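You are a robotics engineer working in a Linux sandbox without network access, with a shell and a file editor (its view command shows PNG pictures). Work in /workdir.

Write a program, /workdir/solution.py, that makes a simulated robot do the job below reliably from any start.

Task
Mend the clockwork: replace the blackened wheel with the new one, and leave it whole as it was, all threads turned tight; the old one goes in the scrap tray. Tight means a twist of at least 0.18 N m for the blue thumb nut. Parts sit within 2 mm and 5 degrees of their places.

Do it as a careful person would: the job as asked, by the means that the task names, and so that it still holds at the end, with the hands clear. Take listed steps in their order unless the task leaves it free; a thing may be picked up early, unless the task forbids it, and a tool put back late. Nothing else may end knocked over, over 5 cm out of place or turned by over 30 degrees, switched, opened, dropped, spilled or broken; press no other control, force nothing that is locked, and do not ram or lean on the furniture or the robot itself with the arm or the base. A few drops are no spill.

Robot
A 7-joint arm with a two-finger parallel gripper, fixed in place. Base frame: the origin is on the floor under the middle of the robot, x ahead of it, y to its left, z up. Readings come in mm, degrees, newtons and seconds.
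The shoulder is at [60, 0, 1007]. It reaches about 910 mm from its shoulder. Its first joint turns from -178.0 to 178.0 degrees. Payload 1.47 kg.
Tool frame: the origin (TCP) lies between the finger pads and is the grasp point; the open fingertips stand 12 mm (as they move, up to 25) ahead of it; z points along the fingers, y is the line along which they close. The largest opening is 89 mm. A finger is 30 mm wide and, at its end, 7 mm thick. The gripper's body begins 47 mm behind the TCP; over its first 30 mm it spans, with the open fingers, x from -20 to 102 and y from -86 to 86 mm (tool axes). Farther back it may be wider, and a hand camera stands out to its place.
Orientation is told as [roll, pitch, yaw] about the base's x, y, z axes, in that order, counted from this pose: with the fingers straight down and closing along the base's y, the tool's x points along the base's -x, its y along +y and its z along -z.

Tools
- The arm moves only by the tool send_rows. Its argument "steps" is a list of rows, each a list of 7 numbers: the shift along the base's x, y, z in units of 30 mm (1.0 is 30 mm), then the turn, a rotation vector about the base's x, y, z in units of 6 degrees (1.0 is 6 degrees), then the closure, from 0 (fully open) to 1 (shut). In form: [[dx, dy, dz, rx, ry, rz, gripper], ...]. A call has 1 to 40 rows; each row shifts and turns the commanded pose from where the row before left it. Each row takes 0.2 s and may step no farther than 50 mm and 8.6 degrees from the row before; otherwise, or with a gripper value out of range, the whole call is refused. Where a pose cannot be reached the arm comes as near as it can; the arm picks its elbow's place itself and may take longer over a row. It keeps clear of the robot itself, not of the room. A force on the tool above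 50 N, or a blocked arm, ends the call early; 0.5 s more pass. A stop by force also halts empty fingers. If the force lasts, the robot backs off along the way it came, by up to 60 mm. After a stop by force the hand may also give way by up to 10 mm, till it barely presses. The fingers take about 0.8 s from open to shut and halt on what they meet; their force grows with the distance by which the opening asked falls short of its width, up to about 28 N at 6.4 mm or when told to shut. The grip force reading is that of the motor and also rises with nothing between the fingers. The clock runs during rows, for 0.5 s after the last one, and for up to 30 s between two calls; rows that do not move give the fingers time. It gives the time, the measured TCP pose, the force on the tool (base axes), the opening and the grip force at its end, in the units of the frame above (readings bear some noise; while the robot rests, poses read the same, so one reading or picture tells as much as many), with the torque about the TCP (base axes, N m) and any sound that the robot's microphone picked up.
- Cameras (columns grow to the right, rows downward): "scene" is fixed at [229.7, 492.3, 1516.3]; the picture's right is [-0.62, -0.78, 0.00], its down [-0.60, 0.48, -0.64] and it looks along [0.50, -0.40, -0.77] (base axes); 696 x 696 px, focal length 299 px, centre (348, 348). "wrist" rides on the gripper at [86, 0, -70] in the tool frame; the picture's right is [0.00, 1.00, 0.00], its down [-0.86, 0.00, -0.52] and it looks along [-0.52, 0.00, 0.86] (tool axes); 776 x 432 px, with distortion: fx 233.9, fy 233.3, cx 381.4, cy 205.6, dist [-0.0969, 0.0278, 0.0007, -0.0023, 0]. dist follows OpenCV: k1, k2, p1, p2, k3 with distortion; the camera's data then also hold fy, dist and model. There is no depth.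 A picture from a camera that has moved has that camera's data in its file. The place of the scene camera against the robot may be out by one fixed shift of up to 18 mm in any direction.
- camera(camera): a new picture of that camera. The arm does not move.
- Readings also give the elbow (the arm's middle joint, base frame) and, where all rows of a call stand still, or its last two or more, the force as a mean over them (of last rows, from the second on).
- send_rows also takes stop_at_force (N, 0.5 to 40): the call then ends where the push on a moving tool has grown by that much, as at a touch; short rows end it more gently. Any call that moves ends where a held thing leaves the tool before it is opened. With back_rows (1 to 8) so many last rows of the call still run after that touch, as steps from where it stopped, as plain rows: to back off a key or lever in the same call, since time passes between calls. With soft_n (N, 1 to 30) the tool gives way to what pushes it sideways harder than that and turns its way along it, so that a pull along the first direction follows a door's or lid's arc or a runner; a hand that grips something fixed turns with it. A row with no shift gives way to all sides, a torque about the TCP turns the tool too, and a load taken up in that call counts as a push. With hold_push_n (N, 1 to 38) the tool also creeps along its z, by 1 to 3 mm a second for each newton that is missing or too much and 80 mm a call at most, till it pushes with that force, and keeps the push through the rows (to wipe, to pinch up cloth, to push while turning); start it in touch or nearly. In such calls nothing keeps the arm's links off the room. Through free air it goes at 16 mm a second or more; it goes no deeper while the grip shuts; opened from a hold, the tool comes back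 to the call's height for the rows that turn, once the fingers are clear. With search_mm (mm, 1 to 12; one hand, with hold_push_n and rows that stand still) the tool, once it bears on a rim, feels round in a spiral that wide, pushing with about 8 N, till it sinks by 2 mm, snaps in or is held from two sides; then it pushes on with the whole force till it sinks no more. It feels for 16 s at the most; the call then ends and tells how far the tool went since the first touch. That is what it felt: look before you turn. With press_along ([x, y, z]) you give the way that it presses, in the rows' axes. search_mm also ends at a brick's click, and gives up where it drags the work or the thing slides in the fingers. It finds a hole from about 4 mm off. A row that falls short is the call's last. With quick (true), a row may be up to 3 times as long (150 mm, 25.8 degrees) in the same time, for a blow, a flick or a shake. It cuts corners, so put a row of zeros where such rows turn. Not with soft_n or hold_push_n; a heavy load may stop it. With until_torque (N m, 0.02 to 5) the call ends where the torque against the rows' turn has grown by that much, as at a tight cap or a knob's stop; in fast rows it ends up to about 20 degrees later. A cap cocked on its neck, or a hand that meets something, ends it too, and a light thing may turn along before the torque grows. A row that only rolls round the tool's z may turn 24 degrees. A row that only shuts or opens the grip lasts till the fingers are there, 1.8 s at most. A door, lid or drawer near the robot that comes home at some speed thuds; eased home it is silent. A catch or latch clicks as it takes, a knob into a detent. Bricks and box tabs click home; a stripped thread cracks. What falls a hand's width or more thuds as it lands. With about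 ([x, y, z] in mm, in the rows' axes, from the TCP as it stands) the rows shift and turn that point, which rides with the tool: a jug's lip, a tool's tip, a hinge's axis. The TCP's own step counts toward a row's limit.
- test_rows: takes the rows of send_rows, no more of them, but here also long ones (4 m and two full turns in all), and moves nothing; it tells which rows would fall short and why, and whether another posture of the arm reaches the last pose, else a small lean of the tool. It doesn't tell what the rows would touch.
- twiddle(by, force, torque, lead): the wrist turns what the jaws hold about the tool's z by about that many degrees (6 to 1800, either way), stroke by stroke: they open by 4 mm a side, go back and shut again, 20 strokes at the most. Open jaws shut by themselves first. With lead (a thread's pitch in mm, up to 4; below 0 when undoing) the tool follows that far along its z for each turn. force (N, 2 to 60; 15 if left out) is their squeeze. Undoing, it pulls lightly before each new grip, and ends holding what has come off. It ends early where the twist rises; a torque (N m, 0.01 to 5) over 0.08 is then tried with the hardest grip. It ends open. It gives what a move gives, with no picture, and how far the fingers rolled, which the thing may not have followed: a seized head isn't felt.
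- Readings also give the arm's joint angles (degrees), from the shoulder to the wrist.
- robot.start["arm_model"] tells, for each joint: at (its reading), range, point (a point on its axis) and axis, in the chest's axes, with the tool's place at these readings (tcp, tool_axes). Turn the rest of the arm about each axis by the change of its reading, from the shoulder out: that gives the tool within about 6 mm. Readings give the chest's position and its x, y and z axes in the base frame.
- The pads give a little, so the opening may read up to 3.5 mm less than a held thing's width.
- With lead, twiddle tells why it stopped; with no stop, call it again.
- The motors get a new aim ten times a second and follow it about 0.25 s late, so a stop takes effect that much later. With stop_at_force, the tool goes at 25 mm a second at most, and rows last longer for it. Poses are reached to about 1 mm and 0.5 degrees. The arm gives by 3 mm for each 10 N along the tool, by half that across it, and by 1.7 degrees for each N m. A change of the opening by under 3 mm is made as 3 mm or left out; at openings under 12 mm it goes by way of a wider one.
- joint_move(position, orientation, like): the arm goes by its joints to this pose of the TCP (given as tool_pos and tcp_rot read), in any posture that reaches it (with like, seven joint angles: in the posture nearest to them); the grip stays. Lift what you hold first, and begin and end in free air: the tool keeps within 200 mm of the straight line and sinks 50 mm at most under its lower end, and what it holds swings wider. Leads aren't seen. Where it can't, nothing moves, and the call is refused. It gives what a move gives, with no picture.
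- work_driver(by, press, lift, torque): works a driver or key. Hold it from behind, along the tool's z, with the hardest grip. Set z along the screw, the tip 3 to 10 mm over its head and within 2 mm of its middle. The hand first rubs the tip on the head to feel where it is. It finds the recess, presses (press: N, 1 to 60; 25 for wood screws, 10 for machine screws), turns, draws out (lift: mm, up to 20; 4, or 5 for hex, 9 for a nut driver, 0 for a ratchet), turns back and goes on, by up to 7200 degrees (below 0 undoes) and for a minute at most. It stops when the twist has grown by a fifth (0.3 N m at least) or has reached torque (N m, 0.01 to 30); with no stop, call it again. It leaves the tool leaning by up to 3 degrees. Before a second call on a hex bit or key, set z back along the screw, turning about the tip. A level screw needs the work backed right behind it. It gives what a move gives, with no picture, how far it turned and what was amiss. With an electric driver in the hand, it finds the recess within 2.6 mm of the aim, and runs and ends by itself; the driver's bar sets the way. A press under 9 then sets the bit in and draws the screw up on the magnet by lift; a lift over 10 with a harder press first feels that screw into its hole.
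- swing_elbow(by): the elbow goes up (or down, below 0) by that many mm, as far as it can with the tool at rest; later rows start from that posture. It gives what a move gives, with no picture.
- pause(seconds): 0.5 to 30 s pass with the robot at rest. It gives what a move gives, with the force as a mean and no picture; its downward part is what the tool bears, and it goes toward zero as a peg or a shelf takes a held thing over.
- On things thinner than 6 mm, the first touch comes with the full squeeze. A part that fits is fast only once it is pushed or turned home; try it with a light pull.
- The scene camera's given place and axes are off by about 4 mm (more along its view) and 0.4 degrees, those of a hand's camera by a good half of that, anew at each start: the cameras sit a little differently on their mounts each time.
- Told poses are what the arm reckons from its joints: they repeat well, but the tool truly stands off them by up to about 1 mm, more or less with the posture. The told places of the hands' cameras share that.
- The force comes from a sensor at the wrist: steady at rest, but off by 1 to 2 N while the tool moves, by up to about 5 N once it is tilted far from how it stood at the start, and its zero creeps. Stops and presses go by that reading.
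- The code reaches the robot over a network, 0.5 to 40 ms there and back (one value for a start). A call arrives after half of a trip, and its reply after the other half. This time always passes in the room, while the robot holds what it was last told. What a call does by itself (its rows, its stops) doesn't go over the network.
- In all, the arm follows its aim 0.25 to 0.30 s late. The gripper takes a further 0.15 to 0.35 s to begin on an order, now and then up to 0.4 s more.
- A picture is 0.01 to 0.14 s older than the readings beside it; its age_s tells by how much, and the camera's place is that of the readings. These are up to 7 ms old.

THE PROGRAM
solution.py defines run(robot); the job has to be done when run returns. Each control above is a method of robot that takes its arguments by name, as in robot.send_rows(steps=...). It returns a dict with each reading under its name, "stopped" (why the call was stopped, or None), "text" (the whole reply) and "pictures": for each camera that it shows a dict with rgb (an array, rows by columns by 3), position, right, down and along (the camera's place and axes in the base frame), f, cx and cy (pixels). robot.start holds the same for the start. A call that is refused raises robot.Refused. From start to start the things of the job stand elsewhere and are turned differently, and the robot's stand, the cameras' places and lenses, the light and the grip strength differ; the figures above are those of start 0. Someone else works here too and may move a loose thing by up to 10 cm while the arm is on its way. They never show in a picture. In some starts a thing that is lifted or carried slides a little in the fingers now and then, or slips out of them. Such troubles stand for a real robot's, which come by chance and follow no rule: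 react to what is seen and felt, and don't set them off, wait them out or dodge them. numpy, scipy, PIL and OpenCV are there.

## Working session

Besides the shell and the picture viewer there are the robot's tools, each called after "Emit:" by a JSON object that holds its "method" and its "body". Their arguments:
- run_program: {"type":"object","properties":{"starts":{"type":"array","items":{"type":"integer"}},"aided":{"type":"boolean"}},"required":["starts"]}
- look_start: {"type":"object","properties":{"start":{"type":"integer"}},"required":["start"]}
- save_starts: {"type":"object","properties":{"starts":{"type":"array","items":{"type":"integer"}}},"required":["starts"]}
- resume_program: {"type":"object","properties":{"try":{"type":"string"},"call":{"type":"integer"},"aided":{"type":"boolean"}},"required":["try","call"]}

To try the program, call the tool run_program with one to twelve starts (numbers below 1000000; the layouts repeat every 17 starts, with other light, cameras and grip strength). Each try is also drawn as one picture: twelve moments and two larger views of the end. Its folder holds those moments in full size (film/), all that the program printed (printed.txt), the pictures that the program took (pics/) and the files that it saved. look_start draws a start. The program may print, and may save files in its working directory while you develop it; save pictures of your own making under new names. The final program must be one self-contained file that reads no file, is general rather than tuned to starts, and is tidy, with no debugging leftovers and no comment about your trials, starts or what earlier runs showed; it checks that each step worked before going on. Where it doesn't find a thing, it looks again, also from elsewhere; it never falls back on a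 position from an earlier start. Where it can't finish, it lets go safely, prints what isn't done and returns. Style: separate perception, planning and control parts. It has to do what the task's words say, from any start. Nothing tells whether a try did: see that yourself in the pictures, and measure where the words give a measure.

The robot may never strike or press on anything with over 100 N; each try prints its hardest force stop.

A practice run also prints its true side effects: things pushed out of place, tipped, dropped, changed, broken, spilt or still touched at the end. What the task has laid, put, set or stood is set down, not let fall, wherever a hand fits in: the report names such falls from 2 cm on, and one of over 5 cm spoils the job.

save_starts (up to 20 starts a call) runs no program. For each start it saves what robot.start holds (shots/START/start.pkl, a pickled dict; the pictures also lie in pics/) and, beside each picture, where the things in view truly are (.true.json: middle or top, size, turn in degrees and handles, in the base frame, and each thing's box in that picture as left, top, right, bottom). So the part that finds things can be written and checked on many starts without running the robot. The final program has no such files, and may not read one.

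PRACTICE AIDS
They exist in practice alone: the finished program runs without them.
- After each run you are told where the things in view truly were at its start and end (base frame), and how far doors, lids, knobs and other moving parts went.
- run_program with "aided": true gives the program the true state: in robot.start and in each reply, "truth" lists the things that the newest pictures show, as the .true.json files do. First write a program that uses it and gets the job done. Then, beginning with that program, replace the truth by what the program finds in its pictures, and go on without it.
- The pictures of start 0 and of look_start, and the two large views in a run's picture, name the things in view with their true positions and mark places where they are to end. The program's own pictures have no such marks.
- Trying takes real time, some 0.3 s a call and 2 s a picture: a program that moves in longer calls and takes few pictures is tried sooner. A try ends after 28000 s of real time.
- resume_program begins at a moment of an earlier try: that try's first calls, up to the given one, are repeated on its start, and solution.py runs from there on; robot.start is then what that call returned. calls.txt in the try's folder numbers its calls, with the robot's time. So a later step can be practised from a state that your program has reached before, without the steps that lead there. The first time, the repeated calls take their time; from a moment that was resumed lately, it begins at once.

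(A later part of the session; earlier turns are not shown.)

```bash
cd /workdir && cat dev/src/d_vision.py dev/src/e_search.py
```

```text
# ======================================================================================
# Perception
# ======================================================================================

class View:
    """A wrist picture, with the camera's data and the hand's state when it was taken.

    `mount` is the correction to the camera's told place: a shift and a turn in its own axes.
    The array is shared by all views, so that a calibration serves the older ones too.
    """

    def __init__(self, picture, tool, opening, mount):
        self.rgb, self.tool, self.mount = picture["rgb"], tool, mount
        self.hand = hand_shape(opening)
        axes = np.stack([picture[key] for key in ("right", "down", "along")], 1)
        self.told = pose_of(picture["position"], Rotation.from_matrix(axes).as_matrix())
        self.focal = np.array([picture["f"], picture.get("fy", picture["f"])])
        self.middle = np.array([picture["cx"], picture["cy"]])
        self.distortion = [float(k) for k in picture.get("dist", [0] * 5)]
        self.fields = {}

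    def camera(self, extra=np.zeros(6)):
        mount = self.mount + extra
        return self.told @ pose_of(mount[:3], turn(mount[3:]))

    @property
    def eye(self):
        return self.camera()[:3, 3]

    def pixels(self, points, extra=np.zeros(6)):
        """Where points of the base frame appear; those behind the camera land far outside."""
        back = inverse(self.camera(extra)).astype(points.dtype)
        x, y, depth = np.moveaxis(apply(back, points), -1, 0)
        x, y = x / np.maximum(depth, 1), y / np.maximum(depth, 1)
        square = np.minimum(x * x + y * y, 6)
        k1, k2, p1, p2, k3 = self.distortion
        scale = 1 + square * (k1 + square * (k2 + square * k3))
        bent = np.stack([x * scale + 2 * p1 * x * y + p2 * (square + 2 * x * x),
                         y * scale + 2 * p2 * x * y + p1 * (square + 2 * y * y)], -1)
        return np.where(depth[..., None] > 1, bent * self.focal + self.middle, -1e3).astype(np.float32)

    def sees(self, points):
        """Which points are in the picture and not behind the hand."""
        pixels, back = self.pixels(points), inverse(self.tool)
        inside = np.all((pixels > 4) & (pixels < np.array(self.rgb.shape[1::-1]) - 5), axis=1)
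        return inside & ~hidden(self.hand, apply(back, points), apply(back, self.eye))

    def covered(self, clouds):
        """The pixels on or next to convex bodies, each given by its corners."""
        mask = np.zeros(self.rgb.shape[:2], np.uint8)
        for pixels in map(self.pixels, clouds):
            if pixels.min() > -999:
                cv2.fillConvexPoly(mask, cv2.convexHull(pixels.astype(np.int32)), 1)
        return cv2.dilate(mask, np.ones((5, 5), np.uint8)) > 0

    @cached_property
    def clear(self):
        """The pixels that the hand leaves free."""
        before_camera = [np.maximum(box.corners(), [-np.inf, -np.inf, -62]) for box in self.hand]
        return np.uint8(~self.covered([apply(self.tool, corners) for corners in before_camera]))

    def gradients(self, blur):
        image = cv2.GaussianBlur(self.rgb.astype(np.float32), (0, 0), blur)
        return [cv2.Sobel(image, cv2.CV_32F, *order, scale=1 / 8) for order in ((1, 0), (0, 1))]

    @cached_property
    def slopes(self):
        """The three colours' gradients along the columns and along the rows."""
        return self.gradients(0.7)

    def grain(self, spread):
        """The direction of edges as a doubled angle, its length near 1 on any clear edge."""
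        if spread not in self.fields:
            across, down = self.gradients(1.0)
            xx, yy, xy = (np.sum(a * b, 2) for a, b in ((across, across), (down, down), (across, down)))
            light = cv2.GaussianBlur(self.rgb.max(2).astype(np.float32), (0, 0), 3)
            floor = (1.5 + light / 50) ** 2
            field = np.dstack([xx - yy, 2 * xy]) / (xx + yy + floor)[..., None]
            self.fields[spread] = cv2.GaussianBlur(field * self.clear[..., None], (0, 0), spread)
        return self.fields[spread]

    def edges(self, solids, pose, others=(), detail=ALL, whole=False):
        """The visible edge points of a thing, their pixels and their normals in the picture.

        `others` are (solids, pose) that may hide it; `whole` keeps what the hand or the border cuts off.
        """
        points, tangents = outline(solids, pose, self.eye, detail)
        keep = np.full(len(points), True) if whole else self.sees(points)
        for other_solids, other_pose in others:
            back = inverse(other_pose)
            keep &= ~hidden(other_solids, apply(back, points), apply(back, self.eye))
        points, tangents = points[keep], tangents[keep]
        pixels = self.pixels(points)
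        along = self.pixels(points + tangents) - pixels
        along /= np.linalg.norm(along, axis=1, keepdims=True) + 1e-9
        return points, pixels, np.stack([-along[:, 1], along[:, 0]], 1)


def sample(image, pixels):
    """Image values at pixels that are given as rows x columns x 2."""
    return cv2.remap(image, np.ascontiguousarray(pixels, np.float32), None, cv2.INTER_LINEAR)


def edge_offsets(view, pixels, normals, reach):
    """How far along its normal the best edge lies from each pixel, and how clear that edge is."""
    steps = np.arange(-reach - 0.5, reach + 0.75, 0.5)
    line = pixels[:, None] + steps[None, :, None] * normals[:, None]
    along = normals[:, None, ::-1] * [1, -1]
    across, down = view.slopes
    slope = sum(sample(across, line + side * along) * normals[:, None, :1]
                + sample(down, line + side * along) * normals[:, None, 1:]
                for side in (-2, -1, 0, 1, 2)) / 5
    strength = np.linalg.norm(slope, axis=2)
    before, here, after = strength[:, :-2], strength[:, 1:-1], strength[:, 2:]
    merit = np.where((here >= before) & (here > after), here, 0) * np.exp(-(steps[1:-1] / reach) ** 2)
    best = np.arange(len(pixels)), merit.argmax(1)
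    bend = np.minimum(before[best] - 2 * here[best] + after[best], -1e-6)
    offsets = steps[1:-1][best[1]] + 0.25 * np.clip((before[best] - after[best]) / bend, -1, 1)
    return offsets, (merit[best] > 0) * here[best] ** 2 / (here[best] ** 2 + 16)


def nudged(pose, change):
    """A pose shifted and turned along its own axes."""
    return pose @ pose_of(change[:3], turn(change[3:]))


def fit(solids, pose, views, freedom, reaches, frame=None, others=(), detail=ALL, mount_freedom=(0,) * 6):
    """Moves a thing's pose until its edges lie on those of the pictures.

    `freedom` is the spread allowed along and about the axes of `frame`, by default the thing's own;
    0 holds it fast. With `mount_freedom` the camera's mount is corrected as well.
    """
    spread = np.concatenate([freedom, mount_freedom])
    free = np.flatnonzero(spread)
    frame = pose if frame is None else frame
    within, change = inverse(frame) @ pose, np.zeros(6)
    for reach in reaches:
        slopes, misses, weights = [], [], []
        for view in views:
            points, pixels, normals = view.edges(solids, pose, others, detail)
            if len(points) < 5:
                continue
            local = apply(inverse(nudged(frame, change)), points)
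            moves = [view.pixels(apply(nudged(frame, change + step[:6]), local), step[6:]) - pixels
                     for step in 0.2 * np.eye(12)[free]]
            offsets, clarity = edge_offsets(view, pixels, normals, reach)
            slopes.append(np.stack([np.sum(move * normals, 1) / 0.2 for move in moves], 1))
            misses.append(offsets)
            weights.append(clarity)
        if not slopes:
            break
        slopes, misses, weights = (np.concatenate(part) for part in (slopes, misses, weights))
        so_far = np.concatenate([change, views[0].mount])[free]
        stiffness, step = np.diag(spread[free] ** -2.0), np.zeros(len(free))
        for _ in range(6):
            trust = weights / (1 + ((misses - slopes @ step) / (0.3 * reach)) ** 2) ** 2
            step = np.linalg.solve(slopes.T @ (trust[:, None] * slopes) + stiffness,
                                   slopes.T @ (trust * misses) - stiffness @ so_far)
        update = np.zeros(12)
        update[free] = step
        change += update[:6]
        views[0].mount += update[6:]
        pose = nudged(frame, change) @ within
    return pose


def ballot(normals):
    """Normals as doubled angles, weighted so that no one direction of edge outvotes the others."""
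    doubled = np.stack([normals[:, 0] ** 2 - normals[:, 1] ** 2, 2 * normals[:, 0] * normals[:, 1]], 1)
    crowding = np.mean(np.exp(3 * (doubled @ doubled.T - 1)), 1)
    weights = 1 / np.maximum(crowding, 0.15)
    return doubled * (weights / weights.mean())[:, None]


def match(solids, pose, views, others=(), blur=0.6):
    """How well the pictures bear out a pose: near 0 for chance, near 1 if all edges are there."""
    votes = [np.zeros(10)]
    for view in views:
        points, pixels, normals = view.edges(solids, pose, others)
        if len(points):
            votes.append(np.sum(sample(view.grain(blur), pixels[None])[0] * ballot(normals), 1))
    return float(np.concatenate(votes).mean())


def resting_poses(thing, tilt, levels):
    """The ways in which a thing may lie with a tilt at these heights over the bench, above the base's origin."""
    tilted = pose_of(rotation=turn((0, tilt, 0)))
    lift = -thing.underside(tilted) if tilt else 0.0
    period = 360 if 0 < tilt < 180 else thing.period * (thing.period > 90)
    return [flat_pose(0, 0, BENCH + level + lift, yaw) @ tilted
            for level in levels for yaw in np.arange(0, max(period, 1), 20 if thing.radius < 40 else 6)]


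def scan(solids, poses, views, centre, radius, step, count):
    """The best few placings of the poses on a grid round a centre, by their sketched edges."""
    tiles = int(np.ceil(2 * radius / (32 * step)))
    side = 2 * radius / tiles
    ticks = np.arange(step / 2, side, step) - side / 2
    shifts = np.array([(x, y, 0) for x in ticks for y in ticks], np.float32)
    found = []
    for column, row in product(np.arange(tiles) - (tiles - 1) / 2, repeat=2):
        middle = np.array([centre[0] + column * side, centre[1] + row * side, 0])
        placed = [shifted(pose, middle) for pose in poses]
        ground = shifts + placed[0][:3, 3]
        cover, scores = np.zeros(len(shifts)), np.zeros((len(poses), len(shifts)))
        for view in views:
            seen = view.sees(ground) if radius > 20 else True
            if not np.any(seen):
                continue
            cover += seen
            depth = np.linalg.norm(ground.mean(0) - view.eye)
            field = view.grain(max(0.6, round(0.8 * step * view.focal[0] / depth) / 2))
            for score, pose in zip(scores, placed):
                points, _, normals = view.edges(solids, pose, detail=OUTLINE, whole=True)
                pick = np.linspace(0, len(points) - 1, min(len(points), 60)).astype(int)
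                pixels = view.pixels(shifts[:, None] + points[pick].astype(np.float32))
                score += seen * np.einsum("ijk,jk->i", sample(field, pixels), ballot(normals[pick])) / len(pick)
        scores /= cover + 0.3
        for index in np.argsort(-scores.max(0))[:20 * count]:
            best = scores[:, index].argmax()
            found.append((scores[best, index], shifted(placed[best], shifts[index])))
    chosen = []
    for score, pose in sorted(found, key=lambda item: -item[0]):
        if score > 0 and all(np.linalg.norm(pose[:2, 3] - other[:2, 3]) > 2.5 * step for other in chosen):
            chosen.append(pose)
            if len(chosen) == count:
                break
    return chosen


def refine(thing, pose, views, freedom, axes=None, others=()):
    """Fits a thing from a rough pose and gives the score and the pose.

    `freedom` is the spread along x, y and z and about x and y, in the thing's own axes or in `axes`.
    """
    is_wheel, spin = 0 < thing.period < 90, 5 * (thing.period > 0)
    frame = pose_of(thing.middle(pose), pose[:3, :3] if axes is None else axes)
    if is_wheel:
        rough = fit(thing.solids, pose, views, [*freedom, 0], (5, 4, 3), frame, others, OUTLINE)
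        pose = max((nudged(rough, [0, 0, 0, 0, 0, angle]) for angle in range(0, thing.period, 8)),
                   key=lambda spun: match(thing.solids, spun, views, others, blur=1.5))
    else:
        pose = fit(thing.solids, pose, views, [*freedom, spin], (5, 4, 3), frame, others)
    pose = fit(thing.solids, pose, views, [*freedom, spin], (3, 2, 2), frame, others)
    return match(thing.solids, pose, views, others), pose


def best_of(findings):
    """The (score, pose) with the highest score."""
    return max(findings, key=lambda finding: finding[0], default=(0.0, None))


def colour_at(view, points):
    """The median colour of a picture at those of the points that it shows, or None."""
    points = points[view.sees(points)]
    if len(points) < 5:
        return None
    return np.median(sample(view.rgb, view.pixels(points)[None])[0], 0)


def has_its_colour(thing, pose, views):
    """Whether a thing at this pose has its tint in at least one view; glare is not judged."""
    if thing.tint is None:
        return True
    colours = [colour_at(view, apply(pose, thing.painted)) for view in views]
    shares = [colour[1:] / max(colour[0], 1) for colour in colours if colour is not None and colour.max() < 235]
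    low, high = np.transpose(thing.tint)
    return not shares or any(np.all((low <= share) & (share <= high)) for share in shares)


def search(thing, views, centre, radius, levels=(0,), count=5):
    """The scores and poses at which a loose thing may lie round a centre, the likeliest first.

    A pose counts for a little less if it is raised over the bench, and for far less if it is sunk into it.
    """
    if not isinstance(thing, Part):
        step, freedom = 7, [7, 7, 0, 0, 0]
    elif thing.radius > 40:
        step, freedom = 4, [6, 6, 2, 2, 2]
    else:
        step, freedom = 3, [4, 4, 4, 8, 8]
    found = []
    for tilt in thing.rests:
        on_bench = thing.middle(resting_poses(thing, tilt, (0,))[0])[2]
        for rough in scan(thing.solids, resting_poses(thing, tilt, levels), views, centre, radius, step, count):
            score, pose = refine(thing, rough, views, freedom)
            raised = thing.middle(pose)[2] - on_bench
            if has_its_colour(thing, pose, views):
                found.append((score - np.interp(raised, [-20, -1, 1, 3], [2, 0, 0, 0.07]), score, pose))
    return [finding[1:] for finding in sorted(found, key=lambda finding: -finding[0])]


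def calibrate(pose, views):
    """Fits the whole clockwork together with the camera's mount."""
    solids = clockwork(True).solids
    pose = fit(solids, pose, views, [8, 8, 0, 0, 0, 4], (9, 7, 5, 4, 3, 2, 2, 2), mount_freedom=[2.5] * 3 + [0.3] * 3)
    return match(solids, pose, views), pose


def track_clock(scene, views):
    """Fits the clockwork near the place where it was last seen."""
    clock, others = scene.clock, scene.screens(scene.clock)
    flat = flat_pose(*clock.pose[:2, 3], BENCH, heading(clock.pose[:, 0]))
    pose = fit(clock.solids, flat, views, [3, 3, 0.7, 0, 0, 2], (6, 4, 3, 2, 2), others=others)
    return match(clock.solids, pose, views, others), pose


def on_its_pin(scene, part, views):
    """Fits a part that is on its pin or stud, at any height."""
    others = [(thing.solids, thing.pose) for thing in scene.things(part, scene.tray)
              if thing is scene.clock or thing.mounted]
    return best_of(refine(part, shifted(scene.seat_of(part), rise * UP), views, [0.15, 0.15, 3, 0, 0], others=others)
                   for rise in np.arange(0, 15, 3.5))


def levelled(pose):
    """A nearly upright pose made quite upright, and put on the bench if it is nearly there."""
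    if tilt_of(pose) > 4:
        return pose
    return flat_pose(*pose[:2, 3], BENCH if abs(pose[2, 3] - BENCH) < 2.5 else pose[2, 3], heading(pose[:, 0]))


def confirm(scene, thing, view):
    """Fits a loose thing near the place where it was last seen."""
    if not isinstance(thing, Part):
        freedom = [7, 7, 0, 0, 0]
    elif tilt_of(thing.pose) < 0.1:
        freedom = [3, 3, 0, 0, 0]
    else:
        freedom = [1.5, 1.5, 1.5, 1, 1]
    return refine(thing, thing.pose, [view], freedom, others=scene.screens(thing))


def in_hand(part, view):
    """Fits a held part, which may have slid down or swung between the pads.

    A shift towards the camera would look just like a slide, so none is allowed for.
    """
    pads = view.tool @ pose_of((0, 0, fingertips(part.width) - 5))

    def attempt(slide, swing):
        start = nudged(pads, [0, 0, 0, 0, swing, 0]) @ inverse(pads) @ part.pose
        axes = Rotation.align_vectors([start[:3, 2], pads[:3, 1]], [UP, (0, 1, 0)], [np.inf, 1])[0].as_matrix()
        _, pose = refine(part, nudged(start, [0, 0, -slide, 0, 0, 0]), [view], [0, 1.5, 3, 0, 0], axes)
        pose = fit(part.solids, pose, [view], [0, 1.5, 3, 0, 0, 3 * (part.period > 0)], (2, 2, 1.5),
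                   pose_of(part.middle(pose), axes), detail=SHARP)
        return match(part.solids, pose, [view]), pose

    score, pose = best_of(attempt(slide, 0) for slide in (0, 3.5, 7))
    swung = best_of(attempt(2, swing) for swing in (-30, -20, -10, 10, 20, 30))
    if swung[0] > score + 0.1:
        return swung
    slid = (part.pose - pose)[:3, 3] @ pose[:3, 2]
    return score, pose if abs(slid) > 2 else shifted(pose, slid * pose[:3, 2])


def hsv(rgb):
    return cv2.cvtColor(np.float32(rgb), cv2.COLOR_RGB2HSV)


def keep_large(mask, area):
    """The connected patches of a mask that have at least so many cells."""
    _, labels, stats, _ = cv2.connectedComponentsWithStats(mask.astype(np.uint8), connectivity=4)
    return (stats[:, cv2.CC_STAT_AREA] >= area)[labels] & (labels > 0)


class BenchMap:
    """A top view of the bench.

    `inland` is each cell's distance behind the front edge. `fixed` is the height that the hand has to
    allow for what is neither bare wood nor a thing of the job: wide patches may be tall, the rest is low.
    """

    CELL, HALF = 4.0, 1100.0
    CLUTTER, TALL = 45.0, 230.0

    def __init__(self, views, scene):
        ticks = np.arange(-self.HALF, self.HALF, self.CELL)
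        self.points = np.dstack([*np.meshgrid(ticks, ticks), np.full((len(ticks),) * 2, BENCH)])
        ring = circle(*apply(scene.clock.pose, [0, 30, 0]), 150)[0]
        colours = [colour for view in views if (colour := colour_at(view, ring)) is not None]
        wood = hsv([[np.median(colours, 0)]])[0, 0]
        votes, voters, glares, screens = np.sum([self.vote(view, wood, scene) for view in views], 0)
        bare = keep_large((votes > 0) & (votes >= 0.5 * voters), 1500)
        self.inland = self.behind_front_edge(bare)
        footprints = self.draw([(thing, thing.pose) for thing in scene.things()]) > 0
        known = self.grown(footprints, 16) | self.grown((voters == 0) & (screens > 0), 24)
        taken = keep_large(~bare & ~known, 10) & (self.inland > 8)
        doubtful = taken & ~((voters == 0) & (glares > 0))
        tall = self.grown(cv2.morphologyEx(doubtful.astype(np.uint8), cv2.MORPH_OPEN, self.disc(44)), 20)
        self.fixed = np.maximum(taken * self.CLUTTER, (tall & taken) * self.TALL).astype(np.float32)

    def vote(self, view, wood, scene):
        """The cells that a view shows as bare wood, can judge, loses in glare and has behind known things."""
        hue, saturation, value = cv2.split(hsv(cv2.GaussianBlur(view.rgb, (0, 0), 1.0)))
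        slope = np.sqrt(sum(np.sum(part ** 2, 2) for part in view.gradients(1.0)))
        even = slope < 3 + value / 45
        like_wood = even & (np.abs(wrapped(hue - wood[0])) < 10) & (saturation > 0.7 * wood[1])
        glare = even & ~like_wood & (value > wood[2])
        screen = view.covered(apply(thing.pose, solid.corners()) for thing in scene.things() for solid in thing.solids)
        pixels = view.pixels(self.points)
        steep = np.linalg.norm((self.points - view.eye)[..., :2], axis=2) < 1.7 * (view.eye[2] - BENCH)
        judged, dazzled, screened = (steep & (sample(view.clear & mask, pixels) > 0)
                                     for mask in (~glare & ~screen, glare, screen))
        shown = (judged & (sample(like_wood.astype(np.uint8), pixels) > 0)).astype(np.uint8)
        return keep_large(cv2.morphologyEx(shown, cv2.MORPH_OPEN, self.disc(8)), 500), judged, dazzled, screened

    def behind_front_edge(self, bare):
        """The front edge is the line, facing the robot, that most of the bare wood's border lies on."""
        places = self.points[bare]
        normals = [direction(angle) for angle in np.arange(-90, 90, 0.5)]
        normal = max(normals, key=lambda normal: np.sum(places @ normal < np.percentile(places @ normal, 0.3) + 10))
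        return self.points @ normal - np.percentile(places @ normal, 0.3)

    def disc(self, radius):
        size = 2 * int(round(radius / self.CELL)) + 1
        return cv2.getStructuringElement(cv2.MORPH_ELLIPSE, (size, size))

    def grown(self, mask, radius):
        return cv2.dilate(mask.astype(np.uint8), self.disc(radius)) > 0

    def cells(self, points):
        """The columns and rows under points of the base frame."""
        cells = np.round((np.asarray(points)[..., :2] + self.HALF) / self.CELL).astype(np.int32)
        return np.clip(cells, 0, len(self.points) - 1)

    def read(self, grid, points):
        cells = self.cells(points)
        return grid[cells[..., 1], cells[..., 0]]

    def draw(self, placed):
        """A height grid of things at given poses."""
        heights = np.zeros(self.points.shape[:2], np.float32)
        clouds = [apply(pose, solid.corners()) for thing, pose in placed for solid in thing.solids]
        for cloud in sorted(clouds, key=lambda cloud: cloud[:, 2].max()):
            cv2.fillConvexPoly(heights, cv2.convexHull(self.cells(cloud)), float(cloud[:, 2].max() - BENCH))
        return heights
```

```bash
cd /workdir && cat dev/src/f_plan.py dev/src/g_control.py
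```

```text
# ======================================================================================
# Planning
# ======================================================================================

SHOULDER = np.array([60.0, 0.0, 1007.0])
WRIST_BEHIND_TCP = 247.0
REACH = 712.0
STROKE = 144.0
SAFE_HEIGHT = BENCH + CLOCK_TOP + 12
LOOK_HEIGHT = BENCH + 125
SWEEPS = ((8, 28, 48), (-4, 18, 38), (-52, -32, -12), (58, 78, 98))
LEANS = range(-56, 29, 4)


def tool_pose(position, yaw, lean=0.0):
    """The fingers point down; a lean above 0 lowers the camera's side of the hand."""
    return pose_of(position, turn(yaw * UP) @ turn((0, -lean, 0)) @ FINGERS_DOWN)


def bearing(position):
    return heading(position - SHOULDER)


def attitude(tool):
    """A tool pose's lean, and its yaw counted so that the last joint's dead zone is never crossed."""
    yaw, ahead = heading(tool[:, 1]) - 90, bearing(tool[:3, 3])
    lean = np.degrees(np.arctan2(tool[:3, 2] @ direction(yaw), -tool[2, 2]))
    return ahead - (ahead - yaw - 4) % 360 - 4, lean


def overreach(tool):
    """By how much a pose lies beyond the arm's easy reach."""
    return max(0.0, np.linalg.norm(apply(tool, [0, 0, -WRIST_BEHIND_TCP]) - SHOULDER) - REACH)


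def within_reach(tool):
    """The pose, drawn towards the robot as far as the reach asks."""
    while overreach(tool) > 0:
        tool = shifted(tool, -5 * direction(bearing(tool[:3, 3])))
    return tool


def awkwardness(tool):
    """A cost that keeps the camera on the robot's left, the last joint off its limits, and leans outward."""
    ahead, leaning = bearing(tool[:3, 3]), tool[:3, 2] * [1, 1, 0]
    behind = ahead - attitude(tool)[0]
    return (0.02 * abs(behind - 70) + 0.1 * max(0, behind - 165) + 1000 * (not 8 <= behind <= 340)
            + 5 * (np.linalg.norm(leaning) - leaning @ direction(ahead)))


def path(start, goal, step, turn_step=7.5):
    """Poses along a straight line, the hand turning evenly on the way."""
    first, last = (np.array([*pose[:3, 3], *attitude(pose)]) for pose in (start, goal))
    span = last - first
    count = int(np.ceil(max(np.linalg.norm(span[:3]) / step, np.linalg.norm(span[3:]) / turn_step, 1)))
    return [tool_pose(state[:3], *state[3:]) for state in np.linspace(first, last, count + 1)[1:]]


def stroke_yaws(position):
    """The yaws between which the wrist turns a nut, clockwise end first."""
    return bearing(position) - 15 - STROKE, bearing(position) - 15


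def views_round(centre, yaw):
    """Tool poses that show a spot from the front and from both sides."""
    back, side = direction(yaw), direction(yaw + 90)
    return [within_reach(tool_pose([*(centre + offset)[:2], LOOK_HEIGHT], yaw))
            for offset in (70 * back - 90 * side, -20 * back, 70 * back + 90 * side)]


def calibration_views(clock):
    """Tool poses over the clockwork that differ widely in yaw."""
    over = [*clock.pose[:2, 3], LOOK_HEIGHT]
    return [within_reach(tool_pose(over, bearing(over) - behind)) for behind in (150, 85, 20)]


def survey_views(bearings):
    """High tool poses, with the camera looking steeply down on the bench."""
    return [tool_pose([*(SHOULDER + 540 * direction(angle))[:2], BENCH + 290], angle - 180, -15) for angle in bearings]


def surveyed_area(bearings):
    """The centre and the radius of what a survey shows well."""
    return SHOULDER + 560 * direction(np.mean(bearings)), 400


def grasp(part, pose, yaw, lean=0.0):
    """The tool pose that takes a part by its neck or, if it is overturned, by the middle of its rim.

    Where the fingers come aslant, a corner of the pads goes to the foot of the line that they hold.
    """
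    if part.overturned:
        foot, axis, length = apply(pose, (part.solids[0].low + part.solids[0].high) / 2 * UP), UP, 11
        foot[2] = max(foot[2] - 12, part.underside(pose) + 1.5, BENCH + 1.5)
    else:
        foot, axis, length = apply(pose, part.neck * UP), pose[:3, 2], part.height - part.neck
    tool = tool_pose((0, 0, 0), yaw, lean)
    slant = axis @ tool[:3, 0]
    from_corner = min(PAD_HALF_WIDTH, 0.35 * length / max(abs(slant), 1e-6))
    on_tips = [-np.sign(slant) * (PAD_HALF_WIDTH - from_corner), 0, fingertips(part.width)]
    return shifted(tool, foot + from_corner * abs(slant) * axis - apply(tool, on_tips))


def poised(part, tool):
    """The pose from which a grasp is begun, with the fingertips a little over the part."""
    lowest = apply(tool, hand_points(round(part.opening)))[:, 2].min()
    return shifted(tool, (part.corners(part.pose)[:, 2].max() + 10 - lowest) * UP)


def slant_of(held):
    """By how much a held part's axis leans from the fingers' line towards the camera."""
    return np.degrees(np.arctan2(held[0, 2], -held[2, 2]))


def righting_lean(held):
    """The lean that brings a held part as near to upright as the hand can."""
    return np.clip(-slant_of(held), LEANS[0], LEANS[-1])


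def lowest_point(part, held, tool):
    """The height of what is lowest of the hand and the part in it."""
    return min(part.underside(tool @ held), apply(tool, hand_points(round(part.width)))[:, 2].min())


def placing(part, held, position, yaw):
    """The tool pose that stands a held part up on a position."""
    tool = tool_pose((0, 0, 0), yaw, righting_lean(held))
    return shifted(tool, position - [*apply(tool, held[:3, 3])[:2], lowest_point(part, held, tool)])


def is_square(part, held):
    """Whether a part is held well enough to be fitted."""
    return not part.overturned and abs(slant_of(held)) < 14


def upright_hold(part):
    """The pose in the tool frame of a part that was taken squarely."""
    return inverse(grasp(part, np.eye(4), 0))


class Planner:
    """Chooses grasps, places and ways that keep the hand clear of all that the scene holds."""

    def __init__(self, scene):
        self.scene, self.spots = scene, {}
        self.bench = self.tall = None

    def take_map(self, bench):
        self.bench, self.tall = bench, bench.grown(bench.fixed >= bench.TALL, 8) * bench.TALL

    def heights(self, *but):
        drawn = self.bench.draw([(thing, thing.pose) for thing in self.scene.things(*but)])
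        return cv2.dilate(np.maximum(drawn, self.bench.fixed), self.bench.disc(4))

    def clash(self, tool, opening, heights):
        """How deep the hand would be in the obstacles of a height grid."""
        points = apply(tool, hand_points(round(opening)))
        return np.maximum(self.bench.read(heights, points) + BENCH - points[:, 2], 0).sum() / 20

    def cost(self, tool, opening, heights=None):
        low = 0 if heights is None else self.clash(tool, opening, heights)
        return low + 5 * self.clash(tool, opening, self.tall) + 20 * overreach(tool) + awkwardness(tool)

    def yaws(self, part, pose):
        """The yaws at which the fingers close squarely on a part."""
        if part is self.scene.bridge:
            return heading(pose[:, 0]) + np.array([0, 180])
        if 4 < tilt_of(pose) < 168:
            return heading(pose[:, 2]) + np.array([0, 180])
        return heading(pose[:, 0]) + np.arange(0, 360, 15)

    def grasps(self, part):
        """Tool poses that take a loose part, the best first: clear of things, and good for standing it up."""
        heights = self.heights(part)

        def cost(tool):
            held = inverse(tool) @ part.pose
            slant = slant_of(held)
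            aslant = 0 if part.overturned else 0.3 * abs(slant) + 3 * (abs(slant) > 2)
            return aslant + abs(slant + righting_lean(held)) + self.cost(tool, part.opening, heights)

        return sorted((grasp(part, part.pose, yaw, lean) for yaw in self.yaws(part, part.pose) for lean in LEANS),
                      key=cost)

    def regrasp(self, part, tool):
        """A grasp like the given one, for the part as it was last seen."""
        yaw, lean = attitude(tool)
        if part is self.scene.bridge:
            yaw += wrapped(heading(part.pose[:, 0]) - yaw, 180)
        return grasp(part, part.pose, yaw, lean)

    def yaw_at_seat(self, part):
        """The yaw for working at a part's seat: along the row of pins, or as near to that as may be."""
        seat = self.scene.seat_of(part)
        if part in self.scene.nuts:
            return stroke_yaws(seat[:3, 3])[1]
        along = heading(seat[:, 0])
        return min(self.yaws(part, seat), key=lambda yaw: self.cost(grasp(part, seat, yaw), part.opening)
                   + 0.05 * abs(wrapped(yaw - along, 180)))

    def look_round(self, centre):
        """Three tool poses that show a spot from different sides."""
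        options = [views_round(centre, bearing(centre) - behind) for behind in range(30, 170, 20)]
        return min(options, key=lambda tools: sum(self.cost(tool, FULLY_OPEN) for tool in tools))

    def route(self, start, goal, opening):
        """Waypoints to a goal at its height: straight, or turning before, after or nearer the robot."""
        turned_first = tool_pose(start[:3, 3], *attitude(goal))
        turned_last = tool_pose(goal[:3, 3], *attitude(start))
        inward = [shifted(pose, -120 * direction(bearing(pose[:3, 3]))) for pose in (start, goal)]

        def cost(stops):
            poses = [pose for a, b in zip([start] + stops, stops) for pose in path(a, b, 25, 15)]
            worst = max(self.clash(pose, opening, self.tall) for pose in poses)
            return 5 * worst + len(stops) + 1000 * any(awkwardness(pose) > 500 for pose in stops[:-1])

        return min(([goal], [turned_first, goal], [turned_last, goal], [*inward, goal]), key=cost)

    def set_downs(self, part, held, spot, heights):
        """The costs and the tool poses for setting a held part down on a spot, the best first.

        An overturned part may need a second turn, so there has to be room for taking it again.
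        """
        def cost(tool):
            yaw, lean = attitude(tool)
            again = [(yaw + 180, lean), (yaw, LEANS[0] + LEANS[-1] - lean)] if part.overturned else []
            return self.cost(tool, part.opening, heights) + min(
                (self.cost(grasp(part, tool @ held, *way), part.opening, heights) for way in again), default=0)

        tools = [placing(part, held, spot[:3, 3], yaw) for yaw in self.yaws(part, spot)]
        return sorted(((cost(tool), tool) for tool in tools), key=lambda item: item[0])

    def reserve(self, part, held):
        """Picks, keeps and gives a bare spot for a part: roomy, well in from the edge, near the clockwork."""
        bench, heights = self.bench, self.heights(part)
        heights = np.maximum(heights, bench.draw([item for item in self.spots.items() if item[0] is not part]))
        free = (heights == 0) & (bench.inland > 10)
        room = cv2.distanceTransform(free.astype(np.uint8), cv2.DIST_L2, 5) * bench.CELL
        places = bench.points[::2, ::2][room[::2, ::2] > 24]
        radius = np.linalg.norm((places - SHOULDER)[:, :2], axis=1)
        places = places[(radius > 330) & (radius < 690)]
        options = []
        for yaw in range(0, 180, 10) if part is self.scene.bridge else [0]:
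            length, need = (76, 22) if part is self.scene.bridge else (0, max(part.radius + 12, 32))
            spine = places[:, None] + np.linspace(-length, length, 9)[:, None] * direction(yaw)
            spare, inland = bench.read(room, spine).min(1) - need, bench.read(bench.inland, spine).min(1)
            cost = (np.linalg.norm(places - self.scene.clock.pose[:3, 3], axis=1) / 10 + 10 * np.maximum(-spare, 0)
                    + np.maximum(16 - spare, 0) + 0.5 * np.maximum(90 - inland, 0))
            options += [(cost[index], flat_pose(*places[index], yaw)) for index in np.argsort(cost)[:300:4]]
        options = sorted(options, key=lambda item: item[0])[:80]
        holds = [held] if part.overturned else [held, upright_hold(part)]
        _, spot = min(options, key=lambda item: item[0] + 6 * np.mean(
            [self.set_downs(part, hold, item[1], heights)[0][0] for hold in holds]))
        self.spots[part] = spot
        return spot

    def block(self, spot, radius):
        """Marks a spot that turned out not to be bare."""
        near = np.linalg.norm(self.bench.points - spot[:3, 3], axis=2) < radius
        self.bench.fixed[near] = np.maximum(self.bench.fixed[near], self.bench.CLUTTER)

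    def hindrance(self, clock_pose, margin):
        """How badly reach and tall things hinder the turning of the nuts, with the clockwork at a pose."""
        total = 0.0
        for nut in self.scene.nuts:
            seat = clock_pose @ pose_of(nut.seat)
            tools = [grasp(nut, seat, yaw) for yaw in np.linspace(*stroke_yaws(seat[:3, 3]), 9)]
            total += max(self.clash(tool, nut.opening + 2 * margin, self.tall) for tool in tools)
            total += overreach(shifted(tools[0], 25 * UP + margin * direction(bearing(seat[:3, 3]))))
        return total

    def working_place(self):
        """Where the clockwork should stand for the work: where it is, or the least slide away."""
        clock, bench = self.scene.clock, self.bench
        if self.hindrance(clock.pose, 0) == 0:
            return clock.pose
        mounted = [part for part in self.scene.parts if part.mounted]
        blocked = bench.grown(self.heights(clock, *mounted) > 0, 4) | (bench.inland < 0)
        plate = clock.solids[0]
        footprint = np.array(list(product(*map(np.linspace, plate.low, plate.high, (20, 15, 1)))))
        standing = bench.read(blocked, apply(clock.pose, footprint)).sum()

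        def slid(move, share=1.0):
            return shifted(nudged(clock.pose, [0, 0, 0, 0, 0, share * move[2]]), [share * move[0], share * move[1], 0])

        def effort(move):
            bumps = max(bench.read(blocked, apply(slid(move, share), footprint)).sum() for share in (0.3, 0.6, 1))
            return np.hypot(*move[:2]) + 1.5 * abs(move[2]) + 25 * max(bumps - standing, 0)

        moves = sorted((effort(move), move) for move in product(range(-96, 97, 8), range(-96, 97, 8), (-12, 0, 12)))
        best = (np.inf, None)
        for cost, move in moves:
            if cost >= best[0]:
                break
            best = min(best, (cost + 10 * self.hindrance(slid(move), 10), move))
        return slid(best[1])


# ======================================================================================
# Control
# ======================================================================================

class Setback(Exception):
    """A step did not work; it may be tried again."""


class Unfinished(Exception):
    """The job cannot be carried further."""


class Arm:
    """The robot's controls in terms of poses; it notices when a held part is gone."""

    def __init__(self, robot):
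        self.robot, self.mount = robot, np.zeros(6)
        self.closure, self.load, self.held = 0.0, None, None
        self.note(robot.start)

    def note(self, reading):
        self.opening, self.twist, stopped = reading["opening"], reading["ft_torque"][2], reading.get("stopped")
        rotation = Rotation.from_euler("xyz", reading["tcp_rot"], degrees=True).as_matrix()
        self.pose = pose_of(reading["tool_pos"], rotation @ FINGERS_DOWN)
        if self.load:
            self.load.pose = self.pose @ self.held
            if self.opening < self.load.width - 5 or "left the tool" in (stopped or ""):
                part, self.load = self.load, None
                raise Setback(f"the {part.name} slipped out of the fingers")
        return stopped

    def call(self, control, **arguments):
        """Runs a control and gives the reason if it was stopped."""
        try:
            return self.note(control(**arguments))
        except self.robot.Refused as refusal:
            raise Setback(f"a move was refused: {refusal}") from refusal

    def row(self, shift=(0, 0, 0), rotation=(0, 0, 0)):
        return [float(value) for value in (*np.divide(shift, 30), *np.divide(rotation, 6), self.closure)]

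    def rows(self, poses, share=1.0):
        turns = (Rotation.from_matrix(b[:3, :3] @ a[:3, :3].T).as_rotvec(degrees=True)
                 for a, b in zip([self.pose] + poses, poses))
        shifts = np.diff([pose[:3, 3] for pose in [self.pose] + poses], axis=0)
        return [self.row(share * shift, share * rotation) for shift, rotation in zip(shifts, turns)]

    def send(self, rows, **options):
        for first in range(0, len(rows), 40):
            stopped = self.call(self.robot.send_rows, steps=rows[first:first + 40], **options)
            if stopped:
                return stopped
        return None

    def move(self, goal, step=40.0):
        stopped = self.send(self.rows(path(self.pose, goal, step)))
        if np.linalg.norm(self.pose[:3, 3] - goal[:3, 3]) > 8:
            raise Setback(f"a move fell short ({stopped or 'out of reach'})")

    def feel(self, goal, force, step=1.5):
        """Moves gently until the push has grown by a force; tells whether it did."""
        return bool(self.send(self.rows(path(self.pose, goal, step, step)), stop_at_force=force))

    def feel_for_hole(self):
        self.send([self.row()] * 10, hold_push_n=8, search_mm=3, press_along=[0, 0, -1])

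    def settle(self, goal, tolerance=0.4):
        """Takes out what a move has left of the way to a goal."""
        for _ in range(5):
            miss = inverse(goal) @ self.pose
            askew = np.degrees(Rotation.from_matrix(miss[:3, :3]).magnitude())
            if max(np.hypot(*miss[:2, 3]), abs(miss[2, 3]) / 2, askew) < tolerance:
                break
            self.send(self.rows(path(self.pose, goal, 10), 0.8))

    def roll(self, angle, rise=0.0, step=24.0, **options):
        """Turns the hand about the upright; tells whether that was stopped."""
        count = max(1, int(np.ceil(abs(angle) / step)))
        return bool(self.send([self.row(rise / count * UP, angle / count * UP)] * count, **options))

    def jump(self, goal):
        """Goes through free air by the joints, into a posture with the elbow up."""
        ahead, (yaw, _) = bearing(goal[:3, 3]), attitude(goal)
        angles = Rotation.from_matrix(goal[:3, :3] @ FINGERS_DOWN).as_euler("xyz", degrees=True)
        self.call(self.robot.joint_move, position=goal[:3, 3].tolist(), orientation=angles.tolist(),
                  like=[float(ahead), 20, 0, 80, 0, 80, float(ahead - yaw - 180)])

    def can_reach(self, goals):
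        poses = [pose for a, b in zip([self.pose] + goals, goals) for pose in path(a, b, 60, 20)]
        return "would fall short" not in self.robot.test_rows(steps=self.rows(poses)[:40])

    def open(self, width):
        self.closure, self.load = 1 - width / FULLY_OPEN, None
        if abs(self.opening - width) > 2:
            self.send([self.row()])

    def shut(self, part):
        """Shuts the fingers, and checks that they hold something as wide as the part."""
        self.closure = 1.0
        self.send([self.row()])
        if not -4 < self.opening - part.width < 2.5:
            self.open(max(part.opening, self.opening + 4))
            raise Setback(f"the fingers missed the {part.name}")

    def hold(self, part, pose):
        """From now on the part, at this pose, rides with the tool."""
        self.load, self.held, part.pose = part, inverse(self.pose) @ pose, pose

    def wait(self, seconds):
        self.call(self.robot.pause, seconds=seconds)

    def look(self):
        picture = self.robot.camera(camera="wrist")["pictures"]["wrist"]
        return View(picture, self.pose, self.opening, self.mount)


class Pilot:
    """Takes the hand from place to place: up, across above the clockwork's height, and gently down."""

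    def __init__(self, arm, planner):
        self.arm, self.planner = arm, planner

    def aloft(self, pose, *other_poses):
        """A pose raised so that the hand and its load clear the clockwork, in any of these attitudes."""
        points = hand_points(round(self.arm.opening))
        if self.arm.load:
            points = np.concatenate([points, self.arm.load.corners(self.arm.held)])
        level = SAFE_HEIGHT - min((points @ other[2, :3]).min() for other in (pose, *other_poses))
        return within_reach(shifted(pose, max(level - pose[2, 3], 0) * UP))

    def rise(self, *next_poses):
        if self.arm.closure == 1 and not self.arm.load:
            self.arm.open(self.arm.opening + 14)
        goal = self.aloft(self.arm.pose, *next_poses)
        if goal[2, 3] > self.arm.pose[2, 3] + 3 and self.arm.feel(goal, 12, 5):
            raise Setback("the hand is caught on something")

    def travel(self, goal):
        self.rise(goal)
        for stop in self.planner.route(self.arm.pose, self.aloft(goal, self.arm.pose), self.arm.opening):
            self.arm.move(stop)

    def approach(self, goal):
        self.travel(goal)
        if self.arm.feel(goal, 6, 5):
            raise Setback("something is in the hand's way")

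    def first_in_reach(self, tools):
        """The first of some tool poses that the arm can come down to."""
        for tool in tools[:40]:
            if self.arm.can_reach([self.aloft(self.arm.pose, tool), self.aloft(tool, self.arm.pose), tool]):
                return tool
        raise Setback("the place is out of the arm's reach")

    def open(self, width):
        """Changes the opening of the empty hand, clear of everything."""
        self.rise()
        self.arm.open(width)

    def grip(self, part, tool):
        """Comes straight down round a part and shuts the fingers, which centre it between them."""
        arm = self.arm
        arm.settle(shifted(tool, (arm.pose[2, 3] - tool[2, 3]) * UP), 0.9)
        if arm.feel(tool, 4, 4) and arm.pose[2, 3] > tool[2, 3] + 2:
            raise Setback(f"the fingers met something on their way to the {part.name}")
        arm.settle(tool)
        arm.shut(part)
        miss = (inverse(arm.pose) @ tool)[:3, 3] * [1, 0, 1]
        arm.hold(part, arm.pose @ pose_of(miss) @ inverse(tool) @ part.pose)
```

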